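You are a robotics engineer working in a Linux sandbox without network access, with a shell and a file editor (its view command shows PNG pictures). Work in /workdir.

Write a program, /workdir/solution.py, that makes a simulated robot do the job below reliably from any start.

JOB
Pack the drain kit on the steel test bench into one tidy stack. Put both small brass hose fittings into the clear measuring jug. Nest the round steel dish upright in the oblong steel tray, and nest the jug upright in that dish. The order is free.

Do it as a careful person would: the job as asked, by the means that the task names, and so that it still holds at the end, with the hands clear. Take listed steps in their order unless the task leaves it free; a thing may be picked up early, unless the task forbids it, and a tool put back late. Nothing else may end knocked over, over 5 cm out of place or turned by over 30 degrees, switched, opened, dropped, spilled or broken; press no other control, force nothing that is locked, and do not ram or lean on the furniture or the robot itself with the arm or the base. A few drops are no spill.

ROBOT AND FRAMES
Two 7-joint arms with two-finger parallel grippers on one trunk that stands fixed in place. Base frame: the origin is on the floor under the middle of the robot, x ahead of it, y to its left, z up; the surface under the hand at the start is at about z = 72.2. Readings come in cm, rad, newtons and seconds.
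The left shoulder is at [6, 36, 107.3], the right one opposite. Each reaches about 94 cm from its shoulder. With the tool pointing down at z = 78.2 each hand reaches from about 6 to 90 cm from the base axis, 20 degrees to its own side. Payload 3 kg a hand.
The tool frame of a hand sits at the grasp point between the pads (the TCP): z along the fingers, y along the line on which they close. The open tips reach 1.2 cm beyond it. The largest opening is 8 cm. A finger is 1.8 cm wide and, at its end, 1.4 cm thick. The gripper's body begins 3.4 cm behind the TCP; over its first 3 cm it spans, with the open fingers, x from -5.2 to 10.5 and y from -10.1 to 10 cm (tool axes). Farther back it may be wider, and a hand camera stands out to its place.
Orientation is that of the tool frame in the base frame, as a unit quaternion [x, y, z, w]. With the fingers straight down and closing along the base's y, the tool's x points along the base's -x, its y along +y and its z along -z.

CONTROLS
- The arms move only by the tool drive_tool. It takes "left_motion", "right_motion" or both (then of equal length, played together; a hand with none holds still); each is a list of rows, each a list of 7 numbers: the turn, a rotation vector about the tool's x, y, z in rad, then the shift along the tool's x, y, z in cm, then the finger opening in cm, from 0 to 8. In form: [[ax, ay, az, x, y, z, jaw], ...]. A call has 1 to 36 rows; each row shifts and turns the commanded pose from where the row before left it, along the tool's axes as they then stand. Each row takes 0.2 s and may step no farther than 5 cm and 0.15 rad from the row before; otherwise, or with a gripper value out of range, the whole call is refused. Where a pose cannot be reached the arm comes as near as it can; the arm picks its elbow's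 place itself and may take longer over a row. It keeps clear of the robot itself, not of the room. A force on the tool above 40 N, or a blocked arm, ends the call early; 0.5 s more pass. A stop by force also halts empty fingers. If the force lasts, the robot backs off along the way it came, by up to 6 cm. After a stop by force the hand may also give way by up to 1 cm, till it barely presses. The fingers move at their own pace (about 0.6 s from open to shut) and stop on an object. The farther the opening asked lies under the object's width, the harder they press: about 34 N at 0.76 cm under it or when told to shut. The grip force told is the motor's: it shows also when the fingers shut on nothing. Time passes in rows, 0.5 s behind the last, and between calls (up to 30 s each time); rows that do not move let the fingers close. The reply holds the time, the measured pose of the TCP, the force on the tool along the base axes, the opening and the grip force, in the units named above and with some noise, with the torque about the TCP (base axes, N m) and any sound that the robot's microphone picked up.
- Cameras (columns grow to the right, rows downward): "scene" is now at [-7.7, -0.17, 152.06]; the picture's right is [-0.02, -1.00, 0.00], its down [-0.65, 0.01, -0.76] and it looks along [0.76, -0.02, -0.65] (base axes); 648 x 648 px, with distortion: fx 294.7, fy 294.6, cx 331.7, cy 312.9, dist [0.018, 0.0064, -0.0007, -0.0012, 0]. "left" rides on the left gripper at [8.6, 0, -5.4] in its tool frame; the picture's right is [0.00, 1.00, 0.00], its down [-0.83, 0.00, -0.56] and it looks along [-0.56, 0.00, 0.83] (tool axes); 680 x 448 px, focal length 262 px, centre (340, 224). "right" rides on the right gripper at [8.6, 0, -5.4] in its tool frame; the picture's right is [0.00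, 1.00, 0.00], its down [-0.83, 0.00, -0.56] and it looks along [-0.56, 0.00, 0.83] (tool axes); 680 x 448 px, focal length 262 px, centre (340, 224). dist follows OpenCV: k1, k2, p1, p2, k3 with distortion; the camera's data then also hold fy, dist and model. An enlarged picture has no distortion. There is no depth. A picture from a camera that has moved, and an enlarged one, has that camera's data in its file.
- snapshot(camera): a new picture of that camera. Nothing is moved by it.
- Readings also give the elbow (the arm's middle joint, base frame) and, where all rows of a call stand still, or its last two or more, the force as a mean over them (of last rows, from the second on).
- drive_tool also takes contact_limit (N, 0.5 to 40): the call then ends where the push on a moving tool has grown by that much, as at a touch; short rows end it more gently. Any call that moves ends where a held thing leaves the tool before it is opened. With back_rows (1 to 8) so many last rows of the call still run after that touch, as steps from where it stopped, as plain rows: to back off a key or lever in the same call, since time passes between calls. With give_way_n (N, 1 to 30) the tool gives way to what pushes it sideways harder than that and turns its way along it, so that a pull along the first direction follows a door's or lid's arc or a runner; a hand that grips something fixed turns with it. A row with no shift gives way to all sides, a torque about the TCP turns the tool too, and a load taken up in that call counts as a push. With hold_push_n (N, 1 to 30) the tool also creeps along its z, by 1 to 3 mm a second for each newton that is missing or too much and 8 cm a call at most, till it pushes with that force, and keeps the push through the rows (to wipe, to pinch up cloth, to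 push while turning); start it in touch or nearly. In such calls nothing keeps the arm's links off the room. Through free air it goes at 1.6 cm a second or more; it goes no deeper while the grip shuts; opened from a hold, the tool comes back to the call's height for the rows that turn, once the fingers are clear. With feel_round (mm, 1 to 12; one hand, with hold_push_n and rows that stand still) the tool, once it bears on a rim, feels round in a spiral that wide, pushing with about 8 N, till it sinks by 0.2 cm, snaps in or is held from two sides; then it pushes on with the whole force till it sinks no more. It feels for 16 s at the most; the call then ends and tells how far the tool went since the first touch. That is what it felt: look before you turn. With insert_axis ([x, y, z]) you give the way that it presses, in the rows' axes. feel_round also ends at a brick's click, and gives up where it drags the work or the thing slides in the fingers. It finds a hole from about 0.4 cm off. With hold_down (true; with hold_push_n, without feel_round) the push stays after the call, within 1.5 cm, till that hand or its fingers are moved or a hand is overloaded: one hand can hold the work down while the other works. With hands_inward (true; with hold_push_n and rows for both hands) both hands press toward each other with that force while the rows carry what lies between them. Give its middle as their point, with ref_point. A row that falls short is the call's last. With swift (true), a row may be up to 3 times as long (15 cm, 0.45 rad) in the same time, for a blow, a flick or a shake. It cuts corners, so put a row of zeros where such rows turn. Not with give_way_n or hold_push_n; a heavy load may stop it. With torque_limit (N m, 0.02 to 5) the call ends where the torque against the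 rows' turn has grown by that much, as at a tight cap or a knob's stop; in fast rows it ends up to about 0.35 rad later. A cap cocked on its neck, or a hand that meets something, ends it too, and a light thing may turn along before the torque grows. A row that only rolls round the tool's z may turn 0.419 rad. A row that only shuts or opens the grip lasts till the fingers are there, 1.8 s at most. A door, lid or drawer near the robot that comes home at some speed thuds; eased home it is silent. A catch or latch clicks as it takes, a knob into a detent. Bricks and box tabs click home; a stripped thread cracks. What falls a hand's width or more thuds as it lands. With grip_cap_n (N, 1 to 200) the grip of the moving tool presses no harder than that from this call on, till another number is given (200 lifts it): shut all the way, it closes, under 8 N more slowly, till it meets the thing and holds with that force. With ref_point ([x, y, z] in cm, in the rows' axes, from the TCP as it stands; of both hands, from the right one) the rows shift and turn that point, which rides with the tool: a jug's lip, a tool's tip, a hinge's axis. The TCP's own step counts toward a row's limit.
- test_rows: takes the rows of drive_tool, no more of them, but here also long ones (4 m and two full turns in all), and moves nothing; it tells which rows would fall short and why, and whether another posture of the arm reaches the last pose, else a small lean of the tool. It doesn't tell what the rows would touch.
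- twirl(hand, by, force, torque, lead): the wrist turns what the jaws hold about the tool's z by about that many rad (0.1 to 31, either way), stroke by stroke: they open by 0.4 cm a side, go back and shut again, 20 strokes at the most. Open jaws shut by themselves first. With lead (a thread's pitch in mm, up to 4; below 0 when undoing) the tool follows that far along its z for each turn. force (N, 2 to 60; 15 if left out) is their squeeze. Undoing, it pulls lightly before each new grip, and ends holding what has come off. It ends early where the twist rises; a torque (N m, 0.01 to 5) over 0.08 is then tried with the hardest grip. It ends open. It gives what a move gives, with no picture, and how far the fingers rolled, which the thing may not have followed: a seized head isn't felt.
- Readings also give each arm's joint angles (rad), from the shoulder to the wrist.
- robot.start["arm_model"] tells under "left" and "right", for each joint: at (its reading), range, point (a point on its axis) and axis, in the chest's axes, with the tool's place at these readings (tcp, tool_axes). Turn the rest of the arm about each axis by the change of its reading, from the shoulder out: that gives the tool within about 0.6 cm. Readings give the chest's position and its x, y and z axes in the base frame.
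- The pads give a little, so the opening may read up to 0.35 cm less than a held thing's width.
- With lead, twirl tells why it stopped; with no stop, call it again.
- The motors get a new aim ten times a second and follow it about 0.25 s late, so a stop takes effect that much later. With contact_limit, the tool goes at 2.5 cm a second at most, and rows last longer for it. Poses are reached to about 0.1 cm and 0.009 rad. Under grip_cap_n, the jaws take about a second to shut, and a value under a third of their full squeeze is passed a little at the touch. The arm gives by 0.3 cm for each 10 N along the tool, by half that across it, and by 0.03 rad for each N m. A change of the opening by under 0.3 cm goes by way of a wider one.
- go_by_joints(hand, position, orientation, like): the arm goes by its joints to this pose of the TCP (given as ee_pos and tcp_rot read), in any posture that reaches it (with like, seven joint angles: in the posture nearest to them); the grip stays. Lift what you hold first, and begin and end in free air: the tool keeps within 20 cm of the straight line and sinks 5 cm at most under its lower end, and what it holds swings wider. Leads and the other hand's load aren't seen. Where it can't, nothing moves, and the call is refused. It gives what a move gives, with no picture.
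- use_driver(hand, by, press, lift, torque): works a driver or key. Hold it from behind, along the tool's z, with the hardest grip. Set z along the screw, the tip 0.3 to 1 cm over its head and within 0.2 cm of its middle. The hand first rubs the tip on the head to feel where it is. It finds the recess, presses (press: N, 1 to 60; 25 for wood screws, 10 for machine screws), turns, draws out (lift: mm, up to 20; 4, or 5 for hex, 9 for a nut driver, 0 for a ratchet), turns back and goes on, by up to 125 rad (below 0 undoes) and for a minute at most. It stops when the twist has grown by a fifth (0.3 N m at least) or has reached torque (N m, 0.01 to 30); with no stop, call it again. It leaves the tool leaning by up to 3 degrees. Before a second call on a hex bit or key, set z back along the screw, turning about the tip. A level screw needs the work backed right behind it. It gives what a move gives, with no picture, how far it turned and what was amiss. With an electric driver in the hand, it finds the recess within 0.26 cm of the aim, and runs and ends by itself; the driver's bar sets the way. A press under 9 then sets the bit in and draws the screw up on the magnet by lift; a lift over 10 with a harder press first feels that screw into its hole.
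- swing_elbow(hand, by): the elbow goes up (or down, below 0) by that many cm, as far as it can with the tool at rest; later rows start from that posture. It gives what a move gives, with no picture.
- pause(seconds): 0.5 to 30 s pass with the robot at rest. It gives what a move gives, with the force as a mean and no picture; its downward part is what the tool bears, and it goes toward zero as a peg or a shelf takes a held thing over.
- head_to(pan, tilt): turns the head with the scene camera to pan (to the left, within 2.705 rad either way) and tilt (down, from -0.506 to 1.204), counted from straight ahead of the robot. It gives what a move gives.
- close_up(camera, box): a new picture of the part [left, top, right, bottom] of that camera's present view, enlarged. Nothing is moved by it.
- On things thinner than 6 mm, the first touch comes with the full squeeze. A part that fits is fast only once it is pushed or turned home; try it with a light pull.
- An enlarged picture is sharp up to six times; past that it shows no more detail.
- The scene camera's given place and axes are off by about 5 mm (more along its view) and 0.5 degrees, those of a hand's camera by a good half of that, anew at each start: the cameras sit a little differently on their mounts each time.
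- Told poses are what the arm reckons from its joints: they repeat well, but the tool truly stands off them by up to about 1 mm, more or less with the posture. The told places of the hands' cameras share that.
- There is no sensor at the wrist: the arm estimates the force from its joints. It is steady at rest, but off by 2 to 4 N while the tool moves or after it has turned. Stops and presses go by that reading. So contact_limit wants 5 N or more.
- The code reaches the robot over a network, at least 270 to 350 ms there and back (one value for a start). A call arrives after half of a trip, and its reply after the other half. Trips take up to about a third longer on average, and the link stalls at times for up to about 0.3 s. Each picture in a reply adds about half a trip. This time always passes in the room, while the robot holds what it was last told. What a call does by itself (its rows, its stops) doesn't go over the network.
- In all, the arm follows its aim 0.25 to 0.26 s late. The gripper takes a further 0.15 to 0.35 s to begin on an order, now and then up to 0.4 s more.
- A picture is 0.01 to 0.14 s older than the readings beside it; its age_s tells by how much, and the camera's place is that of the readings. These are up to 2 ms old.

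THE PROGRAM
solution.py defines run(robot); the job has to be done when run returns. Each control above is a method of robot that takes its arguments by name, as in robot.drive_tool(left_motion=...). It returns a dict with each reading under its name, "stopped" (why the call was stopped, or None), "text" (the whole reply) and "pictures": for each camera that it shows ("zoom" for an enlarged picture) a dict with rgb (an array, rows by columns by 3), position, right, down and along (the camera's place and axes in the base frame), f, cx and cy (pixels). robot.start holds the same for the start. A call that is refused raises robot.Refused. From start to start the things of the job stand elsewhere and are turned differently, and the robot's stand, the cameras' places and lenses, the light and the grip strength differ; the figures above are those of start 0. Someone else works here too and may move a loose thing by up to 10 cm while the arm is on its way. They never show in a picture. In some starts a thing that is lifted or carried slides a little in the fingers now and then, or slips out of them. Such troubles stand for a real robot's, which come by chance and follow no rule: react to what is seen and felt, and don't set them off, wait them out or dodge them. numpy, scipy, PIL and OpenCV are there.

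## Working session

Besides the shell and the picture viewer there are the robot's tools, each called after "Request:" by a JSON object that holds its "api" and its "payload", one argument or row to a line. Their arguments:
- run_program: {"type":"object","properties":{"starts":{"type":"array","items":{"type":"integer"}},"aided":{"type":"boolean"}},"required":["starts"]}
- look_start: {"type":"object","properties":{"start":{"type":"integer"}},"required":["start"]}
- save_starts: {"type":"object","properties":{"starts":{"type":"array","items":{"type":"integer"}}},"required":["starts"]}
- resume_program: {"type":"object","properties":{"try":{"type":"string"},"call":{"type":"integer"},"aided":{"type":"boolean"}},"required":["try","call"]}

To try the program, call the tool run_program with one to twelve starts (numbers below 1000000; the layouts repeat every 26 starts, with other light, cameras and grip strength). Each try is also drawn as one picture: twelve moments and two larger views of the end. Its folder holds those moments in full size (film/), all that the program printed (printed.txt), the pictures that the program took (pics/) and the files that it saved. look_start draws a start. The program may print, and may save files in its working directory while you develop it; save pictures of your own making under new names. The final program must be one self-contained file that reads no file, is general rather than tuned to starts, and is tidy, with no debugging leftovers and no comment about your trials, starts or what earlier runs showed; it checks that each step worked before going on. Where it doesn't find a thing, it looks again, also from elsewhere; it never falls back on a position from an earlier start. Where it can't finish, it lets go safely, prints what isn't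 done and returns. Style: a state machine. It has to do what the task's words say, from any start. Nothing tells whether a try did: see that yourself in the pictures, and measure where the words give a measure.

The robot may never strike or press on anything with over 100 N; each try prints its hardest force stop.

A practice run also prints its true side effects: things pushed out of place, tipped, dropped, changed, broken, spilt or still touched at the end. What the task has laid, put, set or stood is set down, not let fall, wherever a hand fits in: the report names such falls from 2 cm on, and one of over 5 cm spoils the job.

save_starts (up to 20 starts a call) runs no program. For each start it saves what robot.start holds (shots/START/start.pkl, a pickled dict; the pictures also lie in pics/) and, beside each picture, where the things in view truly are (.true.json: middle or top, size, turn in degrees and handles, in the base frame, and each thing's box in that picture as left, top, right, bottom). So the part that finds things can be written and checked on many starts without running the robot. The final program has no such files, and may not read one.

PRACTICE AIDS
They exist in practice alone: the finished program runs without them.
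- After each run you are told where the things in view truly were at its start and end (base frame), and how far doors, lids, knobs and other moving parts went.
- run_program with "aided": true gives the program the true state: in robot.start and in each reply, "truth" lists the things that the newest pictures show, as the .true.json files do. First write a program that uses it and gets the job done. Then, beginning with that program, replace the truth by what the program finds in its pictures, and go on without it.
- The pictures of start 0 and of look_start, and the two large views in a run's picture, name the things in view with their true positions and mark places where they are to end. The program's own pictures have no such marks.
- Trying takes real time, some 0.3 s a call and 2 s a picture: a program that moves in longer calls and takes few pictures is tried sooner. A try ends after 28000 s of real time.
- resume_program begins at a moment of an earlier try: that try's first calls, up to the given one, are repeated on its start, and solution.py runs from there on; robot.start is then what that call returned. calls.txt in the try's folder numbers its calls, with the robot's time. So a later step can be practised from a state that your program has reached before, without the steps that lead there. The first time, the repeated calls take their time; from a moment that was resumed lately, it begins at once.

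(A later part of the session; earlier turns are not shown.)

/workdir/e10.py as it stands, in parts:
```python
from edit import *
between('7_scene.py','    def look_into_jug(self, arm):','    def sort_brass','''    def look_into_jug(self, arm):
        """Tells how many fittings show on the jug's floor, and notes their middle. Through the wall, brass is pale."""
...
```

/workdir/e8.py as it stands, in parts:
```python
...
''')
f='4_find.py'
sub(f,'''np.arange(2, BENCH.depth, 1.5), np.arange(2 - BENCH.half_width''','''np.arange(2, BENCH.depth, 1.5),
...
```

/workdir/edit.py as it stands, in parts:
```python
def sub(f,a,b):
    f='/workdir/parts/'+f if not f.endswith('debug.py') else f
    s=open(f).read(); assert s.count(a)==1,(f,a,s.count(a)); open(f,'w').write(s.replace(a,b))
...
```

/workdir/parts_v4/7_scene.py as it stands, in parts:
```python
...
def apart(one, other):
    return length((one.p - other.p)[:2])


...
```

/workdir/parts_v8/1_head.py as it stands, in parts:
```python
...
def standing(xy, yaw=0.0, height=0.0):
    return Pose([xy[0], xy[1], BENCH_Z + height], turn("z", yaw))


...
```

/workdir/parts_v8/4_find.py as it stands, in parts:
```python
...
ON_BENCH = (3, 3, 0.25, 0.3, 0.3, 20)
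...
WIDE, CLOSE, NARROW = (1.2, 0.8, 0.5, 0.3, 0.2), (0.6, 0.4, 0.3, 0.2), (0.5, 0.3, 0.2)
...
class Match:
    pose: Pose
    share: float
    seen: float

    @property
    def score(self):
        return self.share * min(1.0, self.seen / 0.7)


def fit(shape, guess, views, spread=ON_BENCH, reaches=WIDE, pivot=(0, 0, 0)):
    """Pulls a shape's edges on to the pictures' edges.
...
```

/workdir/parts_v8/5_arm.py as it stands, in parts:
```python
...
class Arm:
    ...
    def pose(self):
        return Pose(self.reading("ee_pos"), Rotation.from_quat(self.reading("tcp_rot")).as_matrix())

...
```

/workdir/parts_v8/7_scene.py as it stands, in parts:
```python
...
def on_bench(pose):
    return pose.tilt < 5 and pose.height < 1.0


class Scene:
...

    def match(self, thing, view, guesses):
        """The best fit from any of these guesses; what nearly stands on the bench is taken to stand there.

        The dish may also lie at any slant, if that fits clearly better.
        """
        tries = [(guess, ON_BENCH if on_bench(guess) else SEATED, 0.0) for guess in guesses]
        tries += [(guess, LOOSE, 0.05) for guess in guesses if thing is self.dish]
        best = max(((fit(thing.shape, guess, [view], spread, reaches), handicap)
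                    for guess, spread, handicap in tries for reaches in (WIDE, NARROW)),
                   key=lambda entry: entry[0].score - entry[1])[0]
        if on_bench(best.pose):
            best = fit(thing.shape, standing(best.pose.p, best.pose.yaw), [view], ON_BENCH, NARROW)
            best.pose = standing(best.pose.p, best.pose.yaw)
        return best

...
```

```bash
cd /workdir && cat parts/8_job*.py
```

```text
# ---------------------------------------------------------------- the job

class Job:
    """A state machine: each state does one step, checks it, and returns the state that comes next."""
    LOOKOUTS = {"left": ((4, 45), (12, 56), (2, 30)), "right": ((4, -3), (12, 10), (2, -18))}
    MOST_MISHAPS, MOST_STEPS, MOST_ASIDES = 20, 320, 6
    EASY_COST, EASY_REACH = 8.0, 72.0
    LEVEL, UPRIGHT, STEADY = 4.5, 10.0, 17.0

    def __init__(self, robot):
        self.link = Link(robot)
        self.arms = [Arm(self.link, side) for side in ("left", "right")]
        self.scene = Scene(self.link, self.arms)
        self.thing = None              # what is being moved
        self.receiver = None           # what it goes into; None sets it aside on the bench
        self.keep_from = []            # places and distances that a thing that is set aside should keep
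        self.plan = None               # the grip that is under way, to take the thing or to let it go
        self.hold = None               # the tool's pose in the thing's frame, while it is held
        self.failed = []               # tool poses that came to nothing
        self.alarms = []               # places from which the thing seemed to be gone as the hand closed in
        self.trim = np.zeros(3)        # how far off the tray's middle, as it is seen, the dish is set down
        self.heavy_side = np.zeros(3)  # how far the jug's weight has proved to lie off its seeming place, in its frame
        self.fumbles = 0               # mishaps since the thing was taken
        self.packed = 0                # fittings in the jug
        self.counted = False           # whether the jug was looked into since the last survey
        self.slid = None               # the fitting that was last slid to a better place
        self.surveys = self.mishaps = self.asides = self.stackings = 0

    def run(self):
        state, history = self.first_look, []
        for _ in range(self.MOST_STEPS):
            history.append(state)
            try:
                if history[-6:] == 6 * [state]:
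                    raise Mishap("it does not settle")
                state = state()
            except Mishap as mishap:
                print(f"{state.__name__}: {mishap}")
                self.mishaps += 1
                state = self.recover
            if state is None or self.mishaps > self.MOST_MISHAPS:
                break
        self.wind_up()

    # ---- what is left to do

    @property
    def arm(self):
        return self.plan.arm

    @property
    def has_fitting(self):
        return isinstance(self.thing.shape, Fitting)

    @property
    def load(self):
        """The held thing's surface in the tool frame."""
        return self.hold.inverse() @ self.thing.shape.skin

    def nested(self, thing, receiver, off_centre, lean):
        """Whether a vessel sits in another with less than that lean; after many tries, any that it can keep will do."""
        lean, sunk = (lean, 1.0) if self.stackings < 7 else (self.STEADY, 1.8)
        return bool(thing.pose and receiver.pose and thing.pose.tilt < lean
                    and apart(thing.pose, receiver.pose) < off_centre
                    and abs(thing.pose.height - receiver.seat.height) < sunk)

    @property
    def dish_done(self):
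        return self.nested(self.scene.dish, self.scene.tray, 2.5, self.UPRIGHT)

    @property
    def jug_done(self):
        return self.nested(self.scene.jug, self.scene.dish, 2.0, self.LEVEL if self.stackings < 5 else self.UPRIGHT)

    # ---- planning

    def shunned(self, tool):
        return sum(4 * np.exp(-(length(tool.p - old.p) / 3) ** 2 - (length(tool.rotvec_to(old)) / 0.5) ** 2)
                   for old in self.failed if apart(tool, old) < 6)

    def balanced(self, placed):
        """Where the jug's weight bears between the tray's long walls, on which the dish would rock; and a cost."""
        along = self.scene.tray.pose.R[:, 1]
        overhang = placed.R @ (JUG.weight_with(self.scene.brass_middle) + self.heavy_side) @ along
        return placed.shifted(-np.clip(overhang, -0.9, 0.9) * along), min(4.0, (overhang / 0.7) ** 2)

    def beside(self, tool):
        """A fitting is let go off the jug's middle, and the second clear of the first. Gives a cost."""
        gap = apart(tool, self.scene.jug.pose @ Pose(self.scene.brass_middle))
        return bool(self.packed) * min(3.0, 6 * max(0, 3.2 - gap))

    def across_tray(self, tool):
        """The dish is centred best with both the fingers and the camera toward an end of the tray. Gives a cost."""
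        fingers, camera = self.scene.tray.pose.inverse() @ tool @ [[0, 0, 0], Arm.CAMERA]
        return 1.5 * (fingers[0] / length(fingers[:2])) ** 2 + 3 * (camera[0] / length(camera[:2])) ** 4

    def plan_release(self, arm, thing, receiver, hold, staying=False):
        """The best way to let go of a thing that is held so; staying prefers the way that it is turned now."""
        scene = self.scene
        holds = [hold]
        if receiver is scene.jug:
            holds = [grip.tool.shifted([0, aside, 0]) for grip in thing.shape.grips[2:7] for aside in (-1.6, 1.6)]
        room = scene.room(near=scene.stacked_with(receiver) if receiver else [], without=[thing])
        places = [(receiver.seat, 0)] if receiver else self.spare_places(room, thing)
        grips = []
        for (place, cost), yaw, held in itertools.product(places, range(-180, 180, 15 if receiver else 45), holds):
            placed = Pose(place.p) @ spun(heading(arm.pose.R[:, 1]) - heading(held.R[:, 1]) + yaw)
            if receiver is scene.jug:
                cost = ((180 - held.tilt) / 15) ** 2 + self.beside(placed @ held)
            elif receiver is scene.tray:
                cost = self.across_tray(placed @ held)
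            elif receiver is scene.dish:
                placed, cost = self.balanced(placed)
            tool = placed @ held
            change = staying * (min(1.5, 3 * length(arm.pose.rotvec_to(tool))) + min(0.5, apart(arm.pose, tool) / 6))
            grips.append(Grip(tool, thing.shape.let_go, cost + change + self.shunned(tool)))
        return room.cheapest(arm, grips, NO_POINTS if receiver is scene.jug else hold.inverse() @ thing.shape.skin)

    def replan_release(self, staying=False):
        plan = self.plan_release(self.arm, self.thing, self.receiver, self.hold, staying)
        if plan is None:
            raise Mishap(f"the {self.thing.name} cannot be put there as it is held")
        self.plan = plan

    def plan_slide(self):
        """A way to slide the held fitting to where it can be taken from straight above, and the grip at its end.

        That place should be neither by the bench's edge nor far from the jug.
        """
        arm, jaw, above = self.arm, self.thing.shape.let_go, Fitting.from_above
        room, best, best_way = self.scene.room(without=[self.thing]), None, None
        slides = [(cost + apart(way[-1], self.scene.jug.pose) / 6 + max(0, 10 - room.inward(way[-1].p)) / 2, way)
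                  for cost, way in room.slides(Grip(arm.pose, jaw, 0), self.load) if len(way) > 2 and len(way) % 2]
        for cost, way in sorted(slides, key=lambda slide: slide[0]):
            end, bound = way[-1].shifted(-UP), best.cost if best else 3 * self.EASY_COST
            regrips = [Grip(end @ self.hold.inverse() @ spun(side) @ above.tool, above.jaw, 0)
                       for side in range(0, 360, 60)]
            regrip = room.cheapest(arm, regrips, bound=(bound - cost) / 2)
            plan = regrip and room.cheapest(arm, [Grip(end, jaw, cost + 2 * regrip.cost)], self.load, bound)
            if plan:
                best, best_way = plan, way
        return best_way, best

    def spare_places(self, room, thing):
        """Free places on the bench: near the thing and both shoulders, but away from what it has to make room for."""
        places = []
        for spot in map(Pose, room.free_spots(min(thing.shape.reach, DISH.radius))):
            closeness = max(max(0, distance - apart(spot, place)) for place, distance in self.keep_from)
            places.append((spot, apart(spot, thing.pose) / 20 + max(0, self.stretch(spot)) / 3 + closeness))
        return sorted(places, key=lambda place: place[1])[:30]

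    def plan_pick(self, thing, receiver, arms, without=(), staying=False):
        """The best grip on a thing with which the same arm can go on to put it into the receiver."""
        room, shape, best = self.scene.room(near=self.scene.stacked_with(thing), without=without), thing.shape, None
        for arm in arms:
            grips, release = [], None
            for grip in shape.grips:
                if receiver and not (release and isinstance(shape, Fitting)):
                    release = self.plan_release(arm, thing, receiver, shape.sagging(grip.tool))
                    if release is None and isinstance(shape, Fitting):
                        break
                    if release is None:
                        continue
                for side, cost in shape.sides:
                    tool = thing.pose @ spun(side) @ grip.tool
                    turning = staying * min(2.0, (length(arm.pose.rotvec_to(tool)) / 0.8) ** 2)
                    onward = release.cost if receiver else 0
                    grips.append(Grip(tool, grip.jaw, grip.cost + cost + onward + turning + self.shunned(tool)))
            best = room.cheapest(arm, grips, bound=best.cost if best else np.inf) or best
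        return best

    def stretch(self, place):
        """How far a place lies beyond the easy reach of the farther arm."""
        return max(apart(arm.base, place) for arm in self.arms) - self.EASY_REACH

    def take_on(self, thing, receiver, plan, keep_from=()):
        self.keep_from = keep_from or [(vessel.pose, 20) for vessel in self.scene.vessels if vessel is not thing]
        self.asides += receiver is None
        self.thing, self.receiver, self.plan, self.alarms, self.fumbles = thing, receiver, plan, [], 0
        print(f"the {plan.arm.side} hand takes the {thing.name} to the {receiver.name if receiver else 'side'}")
        return self.approach

    def fetch(self, *things):
        """Takes on bringing one of these things to where both arms get at it, the farthest first; or gives None."""
        for thing in sorted(things, key=lambda thing: -self.stretch(thing.pose)):
            if self.stretch(thing.pose) > 4 and len(self.scene.stacked_with(thing)) == 1:
                plan = self.plan_pick(thing, None, self.arms)
                if plan:
                    return self.take_on(thing, None, plan)
        return None

    def make_room(self, thing, cost):
        """Takes on setting aside a vessel that makes a thing hard to grip; gives None if none does."""
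        for blocker in (self.scene.jug, self.scene.dish):
            if blocker is not thing and on_bench(blocker.pose) and apart(blocker.pose, thing.pose) < 35:
                freed = self.plan_pick(thing, None, self.arms, without=[blocker])
                aside = freed and freed.cost + 4 < cost and self.plan_pick(blocker, None, self.arms)
                if aside:
                    keep_from = [(place, 21) for place in freed.sweep if place.height < 27]
                    return self.take_on(blocker, None, aside, keep_from)
        return None

    def work_out(self, things, receiver):
        """Takes on the easiest of some things, or first what makes that easier; gives None if no hand gets there."""
        plans = [(self.plan_pick(thing, receiver, self.arms), thing) for thing in things]
        plan, thing = min(plans, key=lambda entry: entry[0].cost if entry[0] else np.inf)
        cost = plan.cost if plan else np.inf
        patient = self.asides < (self.MOST_ASIDES / 3 if plan else self.MOST_ASIDES)
        state = patient and cost > self.EASY_COST and self.make_room(thing, cost)
        if plan:
            return state or self.take_on(thing, receiver, plan)
        return state or (patient and receiver and self.fetch(thing, receiver))

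    # ---- moves that several states share

    def travel(self, arm, goal, angles, onward=()):
        """With an empty hand, over everything."""
        far = apart(arm.pose, goal) > 6
        room = self.scene.room(unsure=[thing for thing in self.scene.vessels if thing.pose and far])
        arm.glide(room.route(arm, goal, angles, onward, pace=3.0))
        if length(arm.pose.p - goal.p) > 0.5:
            arm.move(goal, **Arm.GENTLY)

    def park(self, arm):
        if length(arm.pose.p - arm.home.p) < 2:
            return
        if self.scene.bench and arm.pose.height < 33:
            self.travel(arm, arm.home, arm.home_angles)
        else:
            arm.swing(arm.home)

    def go_to_lookout(self, arm):
        """The one whose turn it is, or the next that the arm gets to."""
        for inward, along in np.roll(self.LOOKOUTS[arm.side], 1 - self.surveys, axis=0):
            with contextlib.suppress(Mishap):
                arm.swing(self.scene.bench @ Pose([inward, along, 38], pointing(0)))
                return
        raise Mishap(f"the {arm.side} hand does not get over the bench")

    def go_over(self, plan):
        for arm in self.arms:
            if arm is not plan.arm:
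                self.park(arm)
        plan.arm.jaw = plan.jaw
        self.travel(plan.arm, plan.hover, plan.angles, [plan.tool])

    def check_hold(self):
        """Makes sure that the thing is still held, and finds how it hangs."""
        low, high = self.thing.shape.held_gap
        if not low < self.arm.gap < high:
            raise Mishap(f"the {self.thing.name} is not in the fingers")
        if self.has_fitting:
            self.thing.pose = self.arm.pose @ self.hold.inverse()
        else:
            self.scene.look_in_hand(self.arm, self.thing, self.hold)
            self.hold = self.thing.pose.inverse() @ self.arm.pose

    def let_go(self):
        arm = self.arm
        arm.set_jaw(max(self.thing.shape.let_go, arm.gap + 0.8))
        self.hold = None
        arm.move(self.scene.room().hover(arm.pose), step=1.5)

    # ---- states

    def first_look(self):
        views = {camera: self.scene.view(picture, camera) for camera, picture in self.link.readings["pictures"].items()}
        return self.survey if self.scene.find_bench(views.pop("scene"), views.values()) else self.seek_bench

    def seek_bench(self):
        for arm in self.arms:
            self.park(arm)
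        views = [self.scene.snapshot(arm.side) for arm in self.arms]
        for pan in (-0.5, 0.5, 0.0):
            self.link.call("head_to", pan=pan, tilt=0.75)
            views.append(self.scene.snapshot("scene"))
        self.scene.find_bench(views.pop(), views)
        return self.survey

    def survey(self):
        """Both hands look over the bench, each time from other places."""
        self.plan = None
        if self.scene.bench is None:
            return self.seek_bench
        self.surveys += 1
        for arm in self.arms:
            self.park(arm)
        for arm in self.arms:
            self.go_to_lookout(arm)
        self.scene.survey()
        self.counted = False
        return self.choose

    def choose(self):
        scene, self.plan = self.scene, None
        if self.packed < 2 and self.mishaps < 0.7 * self.MOST_MISHAPS:
            return self.choose_fitting
        if not self.dish_done:
            jug_in_the_way = apart(scene.jug.pose, scene.dish.pose) < DISH.radius
            state = self.work_out([scene.jug], None) if jug_in_the_way else self.work_out([scene.dish], scene.tray)
        elif not self.jug_done:
            state = self.work_out([scene.jug], scene.dish)
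        else:
            return None
        if not state:
            self.stackings += 2
            raise Mishap("no hand can get at the vessel that comes next")
        return state

    def choose_fitting(self):
        """Goes for the plain fittings first; where one is missing, looks into the jug and then at lesser brass."""
        scene = self.scene
        state = scene.loose_fittings and self.work_out(scene.loose_fittings, scene.jug)
        if state or not self.counted:
            return state or self.count
        if not scene.doubtful:
            raise Mishap("a fitting is not to be seen, or out of reach")
        scene.take_up_doubtful()
        return self.choose

    def count(self):
        """A fitting that is missing may have slipped into the jug."""
        self.counted = True
        plans = [self.plan_release(arm, Thing("fitting", UNION), self.scene.jug, None) for arm in self.arms]
        for plan in sorted(filter(None, plans), key=lambda plan: plan.cost)[:1]:
            self.go_over(plan)
            self.scene.look(plan.arm, self.scene.jug)
            self.packed = max(self.packed, self.scene.look_into_jug(plan.arm))
        return self.choose

    def approach(self):
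        """Goes over the thing, looks at it from close by, and plans the grip anew."""
        arm, before = self.arm, self.thing.pose
        self.go_over(self.plan)
        self.scene.look(arm, self.thing)
        if self.receiver is self.scene.tray and self.dish_done:
            return self.choose
        if self.receiver is self.scene.dish and apart(arm.pose, self.thing.pose) < 10:
            self.scene.look_into_jug(arm)
        plan = self.plan_pick(self.thing, self.receiver, [arm], staying=True)
        if plan is None or plan.cost > max(self.EASY_COST, self.plan.cost + 4):
            self.failed.append(self.plan.tool)
            return self.choose
        self.plan = plan
        if apart(before, self.thing.pose) > 3:
            return self.approach
        if length(plan.hover.p - arm.pose.p) > 5 or length(arm.pose.rotvec_to(plan.hover)) > 0.7:
            self.go_over(plan)
        return self.close_in

    def close_in(self):
        """Stops just short of the thing and looks once more: it may have been moved meanwhile.

        Where this look has already raised a false alarm, the one from above counts.
        """
        arm, plan, thing, before = self.arm, self.plan, self.thing, self.thing.pose
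        arm.jaw = plan.jaw
        arm.move(plan.hover, plan.tool.backed(4.5), **Arm.GENTLY)
        if self.scene.glance(arm, thing) and apart(before, thing.pose) < 0.6:
            plan.tool = plan.tool.shifted((thing.pose.p - before.p) * [1, 1, 0])
            return self.grasp
        thing.pose = before
        if any(apart(before, place) < 0.7 for place in self.alarms):
            return self.grasp
        self.alarms.append(before)
        arm.move(plan.hover, **Arm.GENTLY)
        return self.approach

    def grasp(self):
        arm, low, high = self.arm, *self.thing.shape.held_gap
        try:
            arm.move(self.plan.tool.backed(4.0), self.plan.tool, step=0.3, contact_limit=12)
        except Mishap:
            if not self.has_fitting or length(arm.pose.p - self.plan.tool.p) > 0.8:
                raise
        arm.set_jaw(0)
        if not low < arm.gap < high:
            raise Mishap(f"the fingers did not close on the {self.thing.name}")
        self.hold = self.thing.shape.sagging(self.thing.pose.inverse() @ arm.pose)
        return self.slide_out if self.has_fitting and arm.pose.tilt < 176 and self.thing is not self.slid else self.lift

    def slide_out(self):
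        """Held aslant, a fitting would tumble far if it fell: it first goes to where it can be taken from above."""
        way, plan = self.plan_slide()
        if plan is None or not self.arm.can_follow(way):
            return self.lift
        self.plan, self.receiver = plan, None
        self.arm.move(*way[1:], **Arm.GENTLY)
        self.check_hold()
        self.slid = self.thing
        return self.set_down

    def lift(self):
        arm, room = self.arm, self.scene.room(without=[self.thing])
        arm.move(room.drawn_back(arm.pose, 4) if self.has_fitting else arm.pose.shifted(4 * UP), step=1.0)
        self.check_hold()
        self.replan_release()
        return self.carry

    def carry(self):
        """Takes the thing to just above where it goes, looks there, and comes back to this until both agree."""
        arm, thing, receiver, scene = self.arm, self.thing, self.receiver, self.scene
        room = scene.room(without=[thing], unsure=[receiver] if receiver else [])
        upright = self.hold.inverse() if (self.plan.tool @ self.hold.inverse()).tilt < 25 else None
        way = room.route(arm, self.plan.tool, self.plan.angles, pace=1.8, load=self.load, upright=upright)
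        arm.glide(way, step=2.0)
        self.check_hold()
        if receiver:
            scene.look(arm, receiver)
        self.replan_release(staying=True)
        if apart(arm.pose, self.plan.tool) > 1.0 or length(arm.pose.rotvec_to(self.plan.tool)) > 0.06:
            return self.carry
        return self.drop_in if receiver is scene.jug else self.perch if receiver is scene.tray else self.set_down

    def drop_in(self):
        """No hand fits into the jug: the fingers go as deep into it as they can."""
        arm, scene = self.arm, self.scene
        arm.move(Pose([*self.plan.tool.p[:2], arm.pose.p[2]], self.plan.tool.R), self.plan.tool, **Arm.GENTLY)
        self.check_hold()
        scene.loose_fittings.remove(self.thing)
        self.let_go()
        if not scene.look_into_jug(arm):
            raise Mishap("the fitting does not show in the jug")
        self.packed += 1
        return self.choose

    def perch(self):
        """The dish rests on the tray's long walls with little to spare, so it is centred just above them."""
        arm, scene = self.arm, self.scene
        goal = self.plan.tool
        for _ in range(4):
            arm.move(goal.shifted(2.0 * UP), **Arm.GENTLY)
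            goal = scene.perch_for(arm, self.hold).shifted(self.trim)
            self.hold = scene.dish.pose.inverse() @ arm.pose
            if apart(arm.pose, goal) < 0.2 and length(arm.pose.rotvec_to(goal)) < 0.025:
                break
        else:
            raise Mishap("the dish does not come to rest over the tray")
        arm.move(goal.shifted(0.5 * UP), **Arm.GENTLY)
        arm.move(goal.shifted(0.05 * UP), **Arm.GENTLY)
        return self.release

    def set_down(self):
        self.arm.move(self.plan.tool.shifted(1.1 * UP), **Arm.GENTLY)
        self.arm.touch_down(2.2, 1.8)
        return self.release

    def release(self):
        arm, scene = self.arm, self.scene
        self.thing.pose = arm.pose @ self.hold.inverse()
        self.let_go()
        self.stackings += bool(self.receiver)
        if self.receiver is scene.dish:
            scene.look(arm, scene.dish)
        scene.look(arm, self.thing)
        if self.receiver is scene.tray and not self.dish_done:
            across = scene.tray.pose.R[:, 0]
            self.trim -= 0.15 * np.sign((scene.dish.pose.p - scene.tray.pose.p) @ across) * across
        if self.receiver is scene.dish and scene.jug.pose.tilt > self.LEVEL:
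            self.heavy_side += 0.5 * toward(heading(scene.jug.pose.R[:, 2]) - scene.jug.pose.yaw)
        return self.survey if self.fumbles and not self.receiver else self.choose

    def recover(self):
        """With the thing still held, tries once more and then sets it aside; else frees the hand and looks anew."""
        if self.plan is None:
            return self.survey
        arm, (low, high) = self.arm, self.thing.shape.held_gap
        self.failed.append(self.plan.tool)
        self.fumbles += 1
        if self.hold:
            arm.set_jaw(0)
            if low < arm.gap < high and self.fumbles < 4:
                if self.fumbles == 2 and self.receiver:
                    self.receiver, self.keep_from = None, [(self.receiver.pose, 25)]
                self.replan_release()
                return self.carry
            if arm.gap > low:
                self.put_down_here()
            self.thing.pose = (arm.pose @ self.hold.inverse()).levelled()
        plan, self.plan, self.hold = self.plan, None, None
        arm.set_jaw(max(plan.jaw, arm.gap))
        arm.move(self.scene.room().drawn_back(arm.pose, 0), step=1.5)
        return self.survey

    def put_down_here(self):
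        """Lowers the held thing until it bears on something."""
        with contextlib.suppress(Mishap):
            self.arm.move(self.arm.pose.shifted((1 - self.arm.pose.height) * UP), step=0.5, contact_limit=8)

    def wind_up(self):
        """Lets go safely, takes the hands away and tells what is not done."""
        try:
            if self.hold:
                self.put_down_here()
                self.let_go()
            for arm in self.arms:
                self.park(arm)
        except Mishap as mishap:
            print(f"wind_up: {mishap}")
        goals = {"both fittings into the jug": self.packed >= 2, "the dish into the tray": self.dish_done,
                 "the jug into the dish": self.jug_done}
        left = [goal for goal, done in goals.items() if not done]
        left += [f"the {thing.name} upright" for thing in self.scene.vessels
                 if thing.pose and thing.pose.tilt > self.UPRIGHT]
        print("Not done: " + "; ".join(left) if left else "The drain kit is packed.")


def run(robot):
    Job(robot).run()
```

```bash
cd /workdir && cat t83.py && cat edit.py && cat build.sh && ls -d runs/* 2>/dev/null | tail -20; ls | head -150
```

```text
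from dev import *
sc=Scene(None,[]); sc.bench=true_bench(121); T=standing((81.4,26.3),112); ims=[]
sc.dish.pose=standing((81.4,26.4),0,2.2)
for n in('124_zoom','120_left','121_right','122_zoom'):
    sc.tray.pose=T
    v=sc.uncovered(View(pic(f'runs/051_start121/pics/{n}.png')),sc.tray)
    G=sc.expected(sc.tray)+sc.search_near(sc.tray,v,3); print(n,v.eye); M=[]
    for g in G:
        m=sc.match(sc.tray,v,[g]); M.append(m); print(f'   {m.score:.2f} sh {m.share:.2f} seen {m.seen:.2f} {m.pose.p-T.p} y{m.pose.yaw:.0f}')
    ims.append(over(v,[(TRAY,m.pose) for m in M],s=1,flip=False))
save(np.vstack([np.hstack(ims[:2]),np.hstack(ims[2:])]))
def sub(f,a,b):
    f='/workdir/parts/'+f if not f.endswith('debug.py') else f
    s=open(f).read(); assert s.count(a)==1,(f,a,s.count(a)); open(f,'w').write(s.replace(a,b))
def between(f,a,b,new):
    """replace from the start of a up to (not including) b"""
    f='/workdir/parts/'+f if not f.endswith('debug.py') else f
    s=open(f).read(); assert s.count(a)==1,(f,a,s.count(a)); i=s.index(a); j=s.index(b,i+1) if b else len(s)
    open(f,'w').write(s[:i]+new+s[j:])
#!/bin/bash
cd /workdir; cat parts/[0-9]*.py > solution.py
[ "$1" = final ] || cat debug.py >> solution.py
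python -m py_compile solution.py && wc -l solution.py
runs/050_start107
runs/050_start110
runs/050_start111
runs/050_start112
runs/050_start63
runs/050_start65
runs/050_start67
runs/051_start116
runs/051_start117
runs/051_start118
runs/051_start119
runs/051_start120
runs/051_start121
runs/051_start122
runs/051_start123
runs/051_start124
runs/051_start125
runs/051_start126
runs/051_start127
runs/052_start121
__pycache__
b0.pkl
b1.pkl
bench.pkl
brass.pkl
build.sh
cl66.pkl
debug.py
dev.py
diag.py
e1.py
e10.py
e2.py
e3.py
e4.py
e5.py
e6.py
e7.py
e8.py
e9.py
edit.py
exp2.py
exp3.py
exp4.py
exp5.py
exp6.py
exp7.py
final_042.py
final_051.py
held.pkl
heldposes.pkl
injug.pkl
jugs.pkl
lib0.py
mont.py
ov.py
parts
parts_v1
parts_v2
parts_v3
parts_v4
parts_v5
parts_v6
parts_v7
parts_v8
perch.pkl
perchcal.pkl
pics
pre_wrap.py
probe.py
room1.py
room2.py
runs
shape1.py
shots
sol_dbg.py
sol_keep.py
solution.py
start0
t1.py
t10.py
t11.py
t12.py
t13.py
t14.py
t15.py
t16.py
t17.py
t18.py
t2.py
t20.py
t21.py
t22.py
t23.py
t24.py
t25.py
t26.py
t27.py
t28.py
t29.py
t3.py
t30.py
t31.py
t32.py
t33.py
t34.py
t35.py
t36.py
t37.py
t38.py
t39.py
t4.py
t40.py
t41.py
t42.py
t43.py
t44.py
t45.py
t46.py
t47.py
t48.py
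t49.py
t5.py
t50.py
t51.py
t52.py
t53.py
t54.py
t55.py
t56.py
t57.py
t58.py
t59.py
t6.py
t60.py
t61.py
t62.py
t63.py
t64.py
t65.py
t66.py
t67.py
t68.py
t69.py
t7.py
t70.py
t71.py
t72.py
t73.py
t74.py
t75.py
t76.py
t77.py
t78.py
t79.py
t8.py
t80.py
t81.py
t82.py
t83.py
t9.py
tab.py
tip.npy
v
warm.pkl
```

```bash
cd /workdir && cat dev.py && cat parts/3_shapes.py | head -230
```

```text
import glob,json,pickle,sys,time
src=''.join(open(f).read() for f in sorted(glob.glob('/workdir/parts/[0-9]*.py')))
exec(compile(src,'sol','exec'),globals())
from mont import mont
def load(i):
    s=pickle.load(open(f'/workdir/shots/{i}/start.pkl','rb')); th={}
    for c in ['scene','left','right']:
        for t in json.load(open(f'/workdir/shots/{i}/pics/000_{c}.true.json'))['things']: th.setdefault(t['name'],t)
    return s,th
def pic(f):
    if f.endswith('.pkl'): return pickle.load(open(f,'rb'))['pic']
    p=json.load(open(f[:-4]+'.json')); p['rgb']=cv2.imread(f)[:,:,::-1].copy(); return p
def over(view,items,s=2,flip=True,gain=1.3):
    im=cv2.resize(np.clip(view.rgb*gain*(0.6+0.4*view.usable[...,None]),0,255).astype(np.uint8),None,fx=s,fy=s,interpolation=cv2.INTER_CUBIC)
    cols=[(255,0,0),(0,255,0),(0,128,255),(255,255,0),(255,0,255),(0,255,255)]
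    for i,(sh,po) in enumerate(items):
        P=po@sh.edges(po.inverse()@view.eye)[:,:3] if isinstance(sh,Shape) else po@sh
        for u,v in view.project(P):
            if abs(u)<5000 and abs(v)<5000: cv2.circle(im,(int(round((u+.5)*s-.5)),int(round((v+.5)*s-.5))),1,cols[i%6],-1)
    return im[::-1,::-1].copy() if flip else im
def save(im,f='v/a.png'): cv2.imwrite(f,im[:,:,::-1])
def true_poses(th):
    o={}
    t=th.get('drip tray'); 
    if t: o['tray']=standing(t['top'],t['yaw'])
    t=th.get('steel parts dish')
    if t: o['dish']=standing(t['centre'],t['yaw'],t['centre'][2]-74.3)
    t=th.get('jug')
    if t: o['jug']=standing(t['top'],t['yaw'],t['top'][2]-72.6)
    return o
np.set_printoptions(precision=2,suppress=True,linewidth=200)
SS=[(65,-58.8),(70,-58.8),(70,-38.8),(40,-58.8),(70,-53.8),(60,-38.8),(60,-58.8),(65,-53.8),(60,-58.8),(65,-48.8),(65,-48.8),(65,-53.8),(65,-48.8),(65,-53.8),(70,-53.8),(70,-58.8),(80.5,11.5),(60,-53.8),(65,-58.8),(65,-58.8),(70,-58.8),(60,-48.8),(70,-53.8),(50,-48.8),(70,-53.8),(65,-48.8)]
def true_bench(i):
    i%=26; return standing(SS[i],45 if i==16 else 0)@Pose([-14.1,24.8,0])
class FakeLink:
    def __init__(s,r): s.readings=r
def masked(p,r,cam):
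    arms=[Arm(FakeLink(r),h) for h in('left','right')]
    sol=[]
    for a in arms: sol+= [a.pose@corners(b) for b in finger_boxes(a.gap)] if a.side==cam else a.solids()
    return View(p).without(*sol)
def survey(i):
    d=pickle.load(open(glob.glob(f'/workdir/runs/0[12][019]_start{i}/survey.pkl')[0],'rb')); s,th=load(i)
    V={k:masked(x['pic'],{**s,**x['r'],'pictures':s['pictures']},k) for k,x in d.items()}
    for c in('left','right','scene'): V['0'+c]=masked(s['pictures'][c],s,c)
    return V,th
def runlog(run):
    return {e[0]:e for e in pickle.load(open(f'/workdir/runs/{run}/log.pkl','rb'))}
_ARMS={}
def run_arms(run):
    """arms of that run's start (calibrated), with a link whose readings can be set"""
    if run not in _ARMS:
        i=int(run.split('start')[1]); s,_=load(i if i<46 else i%26)
        if i>=46: s={**s,'pictures':{c:pic(f'/workdir/runs/{run}/pics/000_{c}.png') for c in('left','right')},**pickle.load(open(f'/workdir/runs/{run}/start.pkl','rb'))}
        link=FakeLink(dict(s)); _ARMS[run]=[Arm(link,h) for h in('left','right')]
    return _ARMS[run]
def logged(run,n,L=None):
    """view, arm, truth of picture call n"""
    L=L or runlog(run); _,control,a,r,pics=L[n]; k=list(pics)[0]
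    F=sorted([f for f in glob.glob(f'/workdir/runs/{run}/pics/*.png') if not f.split('/')[-1].startswith('000')],key=lambda f:int(f.split('/')[-1].split('_')[0]))
    f=F[sorted(L).index(n)]
    p=dict(pics[k]); p['rgb']=cv2.imread(f)[:,:,::-1].copy()
    arms=[copy.copy(x) for x in run_arms(run)]; link=FakeLink({**arms[0].link.readings,**r})
    for x in arms: x.link=link
    cam=a['camera']
    return Scene(link,arms).view(p,cam),{x.side:x for x in arms}.get(cam),{t['name']:t for t in r.get('truth',[])}


# ---------------------------------------------------------------- the hand and its grips

def finger_boxes(jaw):
    right = np.array([[[-0.9, 0, -1.0], [0.9, 1.5, 1.2]], [[-0.9, 0, -3.6], [0.9, 2.6, -1.0]]]) + [0, jaw / 2, 0]
    return np.concatenate([right, np.sort(right * [1, -1, 1], axis=1)])


def hand_boxes(jaw):
    """The hand as boxes in the tool frame, each by its low and its high corner."""
    return np.concatenate([finger_boxes(jaw), [[[-2.4, -10.2, -7], [2.4, 10.2, -3.5]],
                                               [[-3.1, -10.2, -11], [3.1, 10.2, -7]],
                                               [[-5.2, -1.7, -8.1], [0, 1.7, -4.3]],
                                               [[0, -1.6, -9], [10.4, 1.6, -4.8]],
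                                               [[-4.5, -4.5, -30], [4.5, 4.5, -11]],
                                               [[-4, 0, -15.5], [4, 9, -11]]]])


def lowest_point(tool, jaw):
    return (tool @ np.vstack([corners(box) for box in hand_boxes(jaw)]))[:, 2].min()


@dataclass
class Grip:
    """A pose of the tool, the opening with which it goes in there, and how awkward that is."""
    tool: Pose
    jaw: float
    cost: float


def pinches(radius, z, flare, easy_lean):
    """Grips on a wall that crosses +x: with the camera on either side, and leaning along the wall by steps."""
    return [Grip(Pose([radius, 0, z + 0.02 * abs(lean)], pointing(90 * side, 0, flare * side) @ turn("y", lean)),
                 3.0, (lean / easy_lean) ** 2)
            for side in (1, -1) for lean in (0, -12, 12, -24, 24)]


def clasps():
    """Grips round a small thing, best from straight above.

    In tight corners the hand leans, rolls, goes off centre or stops short.
    """
    plain = lattice(range(-40, 31, 10), [0], [0], [0])
    cornered = lattice((35, -50, -60), (0, -12, 12), (0, -1.4, 1.4), (0.4, 1.1))
    grips = []
    for lean, roll, aside, short in np.vstack([plain, cornered]):
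        tool, jaw = Pose(R=pointing(90, lean, roll)), 5.2 + 2 * abs(aside)
        place = [aside, -short * np.sign(lean), max(1.8, 0.55 - lowest_point(tool, jaw))]
        cost = 3.5 * (lean != 0) + min((lean / 35) ** 2, 2.0) + abs(roll) / 10 + abs(aside) / 2 + 2 * short ** 2
        grips.append(Grip(tool.shifted(place), jaw, cost))
    return grips


# ---------------------------------------------------------------- what the things look like

def with_tangents(points, closed=True):
    ahead = np.roll(points, -1, axis=0) - np.roll(points, 1, axis=0) if closed else np.gradient(points, axis=0)
    return np.hstack([points, ahead / length(ahead)[:, None]])


def segment(start, end, spacing):
    return with_tangents(polyline([start, end], spacing), closed=False)


def rounded_rectangle(half_x, half_y, radius, z):
    arc = ring(radius, z, 32)
    bends = np.vstack([arc[np.arange(8 * k, 8 * k + 9) % 32] + [sx * (half_x - radius), sy * (half_y - radius), 0]
                       for k, (sx, sy) in enumerate([(1, 1), (-1, 1), (-1, -1), (1, -1)])])
    return polyline(np.vstack([bends, bends[:1]]), 0.5)[:-1]


def hoop(radius, along, count=48):
    """A ring about the x axis."""
    return ring(radius, along, count)[:, [2, 0, 1]]


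class Shape:
    """A kind of thing, about the middle of its foot."""
    levels = ()                    # level, sharp edges: rows of a point and its tangent
    yaws = (0,)                    # the turns that a search has to try
    skin = NO_POINTS               # points all over its surface
    grips = ()                     # ways to hold it
    sides = ()                     # the turns about its axis at which those grips fit, each with a cost
    sag = 0.0                      # how far it droops from a pinch
    seat = 0.0                     # the height at which it takes what is put into it
    held_gap, let_go = (0.06, 1.3), 2.2
    good_share = 0.35

    @property
    def reach(self):
        return length(self.skin[:, :2]).max()

    def sagging(self, hold):
        """A tool pose in the thing's frame as it becomes when the thing droops from the fingers."""
        return hold.turned(np.radians(self.sag) * toward(heading(hold.p) + 90))

    def cues(self):
        """What a search goes by: rows at one height, the chart's field there, and the multiple of their direction."""
        return [(level, Chart.edges, 2) for level in self.levels]

    def edges(self, eye):
        """The edges that show from a place given in the thing's own frame."""
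        return np.vstack(self.levels)


class Pads(Shape):
    """The outline of the dark finger pads in the tool frame, as the hand's own camera sees it."""

    def __init__(self, jaw):
        path = np.array([[0.96, 0.2, 0.9], [0.96, 0.9, 0.9], [0.96, 0.9, -0.5], [-0.96, 0.9, -0.5], [-0.96, 0.2, -0.5]])
        paths = [(path + [0, jaw / 2, 0]) * [1, side, 1] for side in (1, -1)]
        self.levels = (np.vstack([segment(a, b, 0.1)[1:-1] for path in paths for a, b in zip(path, path[1:])]),)


class Bench(Shape):
    """The bench top and the motor bolted to it, about the middle of the front edge; x points to the wall."""
    depth, half_width = 57.0, 76.0
    motor = Pose([14.1, -24.8, 11.2], turn("z", 14))
    yaws, good_share = range(-70, 71, 2), 0.15

    def __init__(self):
        outline = lattice((0, self.depth), (-self.half_width, self.half_width), [0])[[0, 2, 3, 1, 0]]
        self.levels = (np.vstack([segment(a, b, 1.5) for a, b in zip(outline, outline[1:])]),)
        body = [hoop(11 if along < 3 else 10.5, along) for along in np.arange(0, 35, 1.5)]
        face = [hoop(radius, 0) for radius in (3, 5, 7, 9)]
        lugs = [hoop(1.6, along, 8) + middle for along in (0, 1.5, 3) for middle in hoop(11.2, 0, 8)[1::2]]
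        shaft = [hoop(radius, along, 8) for along in range(-5, 0) for radius in (0.6, 1.4)]
        terminals = filled([[6, 9.5, -4.8], [17.5, 17, 5.5]], 1.5)
        feet = filled([[4.5, -11, -11], [24, 11, -9.5]], 1.5)
        lifting_eye = filled([[12, -0.5, 11], [17, 0.5, 14]], 1.5)
        cable = polyline([[17.5, 13, 0.5], [23, 13, 0.5], [44, 11, 10]], 1.0)
        self.motor_parts = [self.motor @ np.vstack(part)
                            for part in (body + face, lugs, shaft, terminals, feet, lifting_eye, cable)]
        self.skin = np.vstack(self.motor_parts)
        back, side = [[58, -80, 0], [58, 99, 30]], [[-40, 99, 0], [58, 99, 70]]
        wall_boxes = [[50, -80, 30], [50, 99, 70]]
        self.walls = np.vstack([filled(wall, 4) for wall in (back, wall_boxes, side)])

    def motor_at(self, pose):
        return [pose @ part for part in self.motor_parts]

    def cues(self):
        body = self.motor @ np.vstack([lattice(range(6, 28, 3), range(-6, 7, 3), [3]),
                                       lattice((9, 12, 15), (9, 12), [3])])
        return [(self.levels[0], Chart.warming, 1), (with_tangents(body), Chart.coldness, 0)]

    def edges(self, eye):
        flange = [with_tangents(self.motor @ hoop(radius, along))
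                  for radius, along in ((10.5, 0.8), (7.0, 0.2)) if (self.motor.inverse() @ eye)[0] < -8]
        return np.vstack([*self.levels, *flange])


class Tray(Shape):
    """x is across the tray, y along it."""
    height, seat, good_share = 3.44, 2.3, 0.45
    yaws = range(0, 180, 5)

    def __init__(self):
        rim = rounded_rectangle(6.5, 8.97, 1.4, self.height)
        self.levels = (with_tangents(rim),)
        self.skin = np.vstack([rim, rim[::2] * [1, 1, 0.5], rim[::2] * [1, 1, 0]])

    def cues(self):
        return super().cues() + [(with_tangents(rounded_rectangle(6.1, 8.6, 1.2, 0.6))[::2], Chart.edges, 2)]


class Dish(Shape):
    height, radius, seat, sag, let_go = 4.2, 7.5, 1.4, 7.5, 1.6

    def __init__(self):
        self.levels = (with_tangents(ring(self.radius, 4.15, 144)), with_tangents(ring(6.32, 1.25, 72)))
        self.flank = with_tangents(ring(6.5, 1.22, 216))
        self.skin = np.vstack([ring(self.radius, self.height), ring(6.9, 2.6, 48), ring(6.4, 0.9, 36), ring(4, 0, 18)])
        self.grips, self.sides = pinches(6.9, 3.1, 13, easy_lean=14), [(side, 0) for side in range(0, 360, 15)]

    def past_rim(self, edges, eye):
        """How far outside the rim the lines of sight to these edges pass."""
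        sight = eye - edges[:, :3]
        crossing = edges[:, :2] + sight[:, :2] * (self.height - edges[:, 2:3]) / np.maximum(sight[:, 2:], 0.1)
        return length(crossing) - self.radius

    def edges(self, eye):
        """From as low down as the camera of the hand that holds the dish, the foot of the near wall shows too."""
        (rim, floor), flank = self.levels, self.flank
        facing = (eye[2] < 11.5) & ((eye - flank[:, :3]) * flank[:, :3] @ [1, 1, 0] > 2 * (eye[2] - flank[:, 2]))
        return np.vstack([rim, floor[self.past_rim(floor, eye) < -0.6],
                          flank[facing & (self.past_rim(flank, eye) > 0.3)]])


class Jug(Shape):
    """x points to the handle, -x to the spout."""
    height, radius, foot_radius, seat, good_share = 14.5, 5.95, 4.9, 10.3, 0.3
    yaws = range(0, 360, 10)

    def __init__(self):
        rim = ring(6.0 + 1.2 * np.exp(-(np.linspace(-180, 180, 90, endpoint=False) / 15) ** 2), self.height, 90)
        handle = [np.array([[6.2, y, 13.1], [8.9, y, 13.1], [9.9, y, 11.5], [9.3, y, 4.0]]) for y in (-0.95, 0.95)]
        self.levels = (with_tangents(rim), with_tangents(ring(4.95, 0.3, 48)),
                       np.vstack([segment(*edge[:2], 0.3) for edge in handle]))
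        self.skin = np.vstack([rim, *(ring(self.foot_radius + 0.075 * z, z, 24) for z in range(0, 14, 2)),
                               *(polyline(edge, 0.8) for edge in handle)])
        self.grips = pinches(5.6, 12.25, 4, easy_lean=11)
        self.sides = [(sign * side, ((side - 85) / 45) ** 2) for sign in (1, -1) for side in range(45, 136, 15)]

    @staticmethod
    def weight_with(brass):
        """Where the weight bears with the fittings' middle at that point; the handle adds to it."""
        return 0.8 * brass + [0.4, 0, 0]

    def edges(self, eye):
        flare = (self.radius - self.foot_radius) / self.height
        graze = (self.foot_radius + flare * eye[2]) / max(length(eye[:2]), 1e-6)
        if graze > 0.98:
            return np.vstack(self.levels)
        rim, foot, handle = self.levels
        sides = [toward(heading(eye) + sign * np.degrees(np.arccos(graze))) for sign in (-1, 1)]
        flanks = [segment(*((self.foot_radius + flare * z) * side + z * UP for z in (0.8, 11.5)), 0.5)
                  for side in sides]
        return np.vstack([rim, foot[foot[:, :2] @ eye[:2] > 0], handle, *flanks])


class Fitting(Shape):
    """A hexagon with a flat toward x, under a threaded end with a bore."""
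    yaws = range(0, 60, 5)
    skin = np.vstack([ring(1.9, 0, 8), ring(1.9, 1.7, 8), ring(1.4, 3.5, 8)])
    grips = clasps()
    from_above = min(grips, key=lambda grip: grip.cost)
    sides = [(side, 3 * np.sin(np.radians(3 * side)) ** 2) for side in range(0, 360, 10)]
    held_gap, let_go = (1.5, 4.7), 4.2
```

```bash
cd /workdir && python - <<'EOF'
from edit import *
sub('4_find.py','''    pose: Pose
    share: float
    seen: float

    @property
    def score(self):
        return self.share * min(1.0, self.seen / 0.7)
''','''    pose: Pose
    share: float         # how well the edges that were in view were found
    seen: float          # the part of the outline that was in view
    hidden: float = 0.0  # the part of it that could not be

    @property
    def score(self):
        return self.share * min(1.0, (self.seen + self.hidden) / 0.7)
''')
sub('7_scene.py','''    def match(self, thing, view, guesses):
''','''    def fit_vessel(self, thing, guess, view, spread, reaches):
        """It does not speak against the tray that the dish on it hides much of its rim."""
        match, dish = fit(thing.shape, guess, [view], spread, reaches), self.dish.pose
        if thing is self.tray and dish and not on_bench(dish) and apart(match.pose, dish) < 5:
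            match.hidden = 0.35
        return match

    def match(self, thing, view, guesses):
''')
sub('7_scene.py','''        best = max(((fit(thing.shape, guess, [view], spread, reaches), handicap)
''','''        best = max(((self.fit_vessel(thing, guess, view, spread, reaches), handicap)
''')
sub('7_scene.py','''            best = fit(thing.shape, standing(best.pose.p, best.pose.yaw), [view], ON_BENCH, NARROW)
''','''            best = self.fit_vessel(thing, standing(best.pose.p, best.pose.yaw), view, ON_BENCH, NARROW)
''')
EOF
python t83.py; cat runs/051_start121/printed.txt; grep -n . runs/051_start121/calls.txt | sed -n 100,135p | cut -c1-160
```

```text
124_zoom [ 49.11 -18.96 115.67]
   0.69 sh 0.69 seen 0.43 [-0.3   1.08  0.  ] y112
   0.48 sh 0.48 seen 0.64 [-2.48 -1.73  0.  ] y112
   0.35 sh 0.35 seen 0.72 [-5.67 -0.32  0.  ] y22
   0.69 sh 0.69 seen 0.43 [-0.3   1.08  0.  ] y112
120_left [ 48.87  27.19 115.61]
   0.48 sh 0.48 seen 0.43 [-0.14  0.33  0.  ] y111
   0.30 sh 0.30 seen 0.60 [-1.08  1.72  0.  ] y118
   0.29 sh 0.29 seen 0.64 [-1.96 -1.86  0.  ] y21
   0.19 sh 0.19 seen 1.00 [-8.   12.63  0.  ] y119
121_right [ 49.11 -18.97 115.67]
   0.72 sh 0.72 seen 0.36 [-0.11  1.21  0.  ] y112
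   0.55 sh 0.55 seen 0.54 [-2.22 -1.52  0.  ] y112
   0.41 sh 0.44 seen 0.65 [-5.34 -0.16  0.  ] y21
   0.69 sh 0.69 seen 0.36 [-0.11  1.21  0.  ] y112
122_zoom [ 48.87  27.19 115.61]
   0.52 sh 0.52 seen 0.40 [-0.1  -0.05  0.  ] y111
   0.23 sh 0.23 seen 0.48 [-1.39  1.    0.  ] y121
   0.32 sh 0.32 seen 0.48 [-1.65 -3.25  0.  ] y21
   0.08 sh 0.21 seen 0.25 [-7.06 13.63  0.  ] y132
the right hand takes the fitting to the jug
the right hand takes the fitting to the jug
the left hand takes the dish to the tray
the left hand takes the jug to the dish
carry: the left arm stopped: stopped in row 7 (left hand): the held thing left the tool; the commanded pose is now the measured one
the left hand takes the dish to the tray
the left hand takes the jug to the dish
The drain kit is packed.
100:100 219.2 s test_rows
101:101 224.9 s drive_tool
102:102 226.3 s drive_tool
103:103 226.6 s close_up
104:104 233.9 s drive_tool
105:105 234.2 s close_up
106:106 239.1 s drive_tool
107:107 240.5 s drive_tool
108:108 242.3 s drive_tool
109:109 242.7 s close_up
110:110 244.2 s test_rows
111:111 248.2 s drive_tool
112:112 248.5 s close_up
113:113 249.7 s close_up
114:114 250.4 s snapshot
115:115 251.0 s close_up
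116:116 251.8 s test_rows
117:117 253.7 s drive_tool
118:118 254.0 s close_up
119:119 255.3 s close_up
120:120 257.0 s drive_tool
121:121 257.3 s snapshot
122:122 260.0 s drive_tool
123:123 261.0 s drive_tool
124:124 262.4 s drive_tool
125:125 265.2 s drive_tool
126:126 265.6 s close_up
127:127 268.5 s test_rows
128:128 271.4 s drive_tool
129:129 271.7 s close_up
130:130 272.2 s snapshot
131:131 274.0 s test_rows
132:132 276.2 s drive_tool
133:133 281.0 s drive_tool
134:134 281.3 s close_up
135:135 285.6 s drive_tool
```

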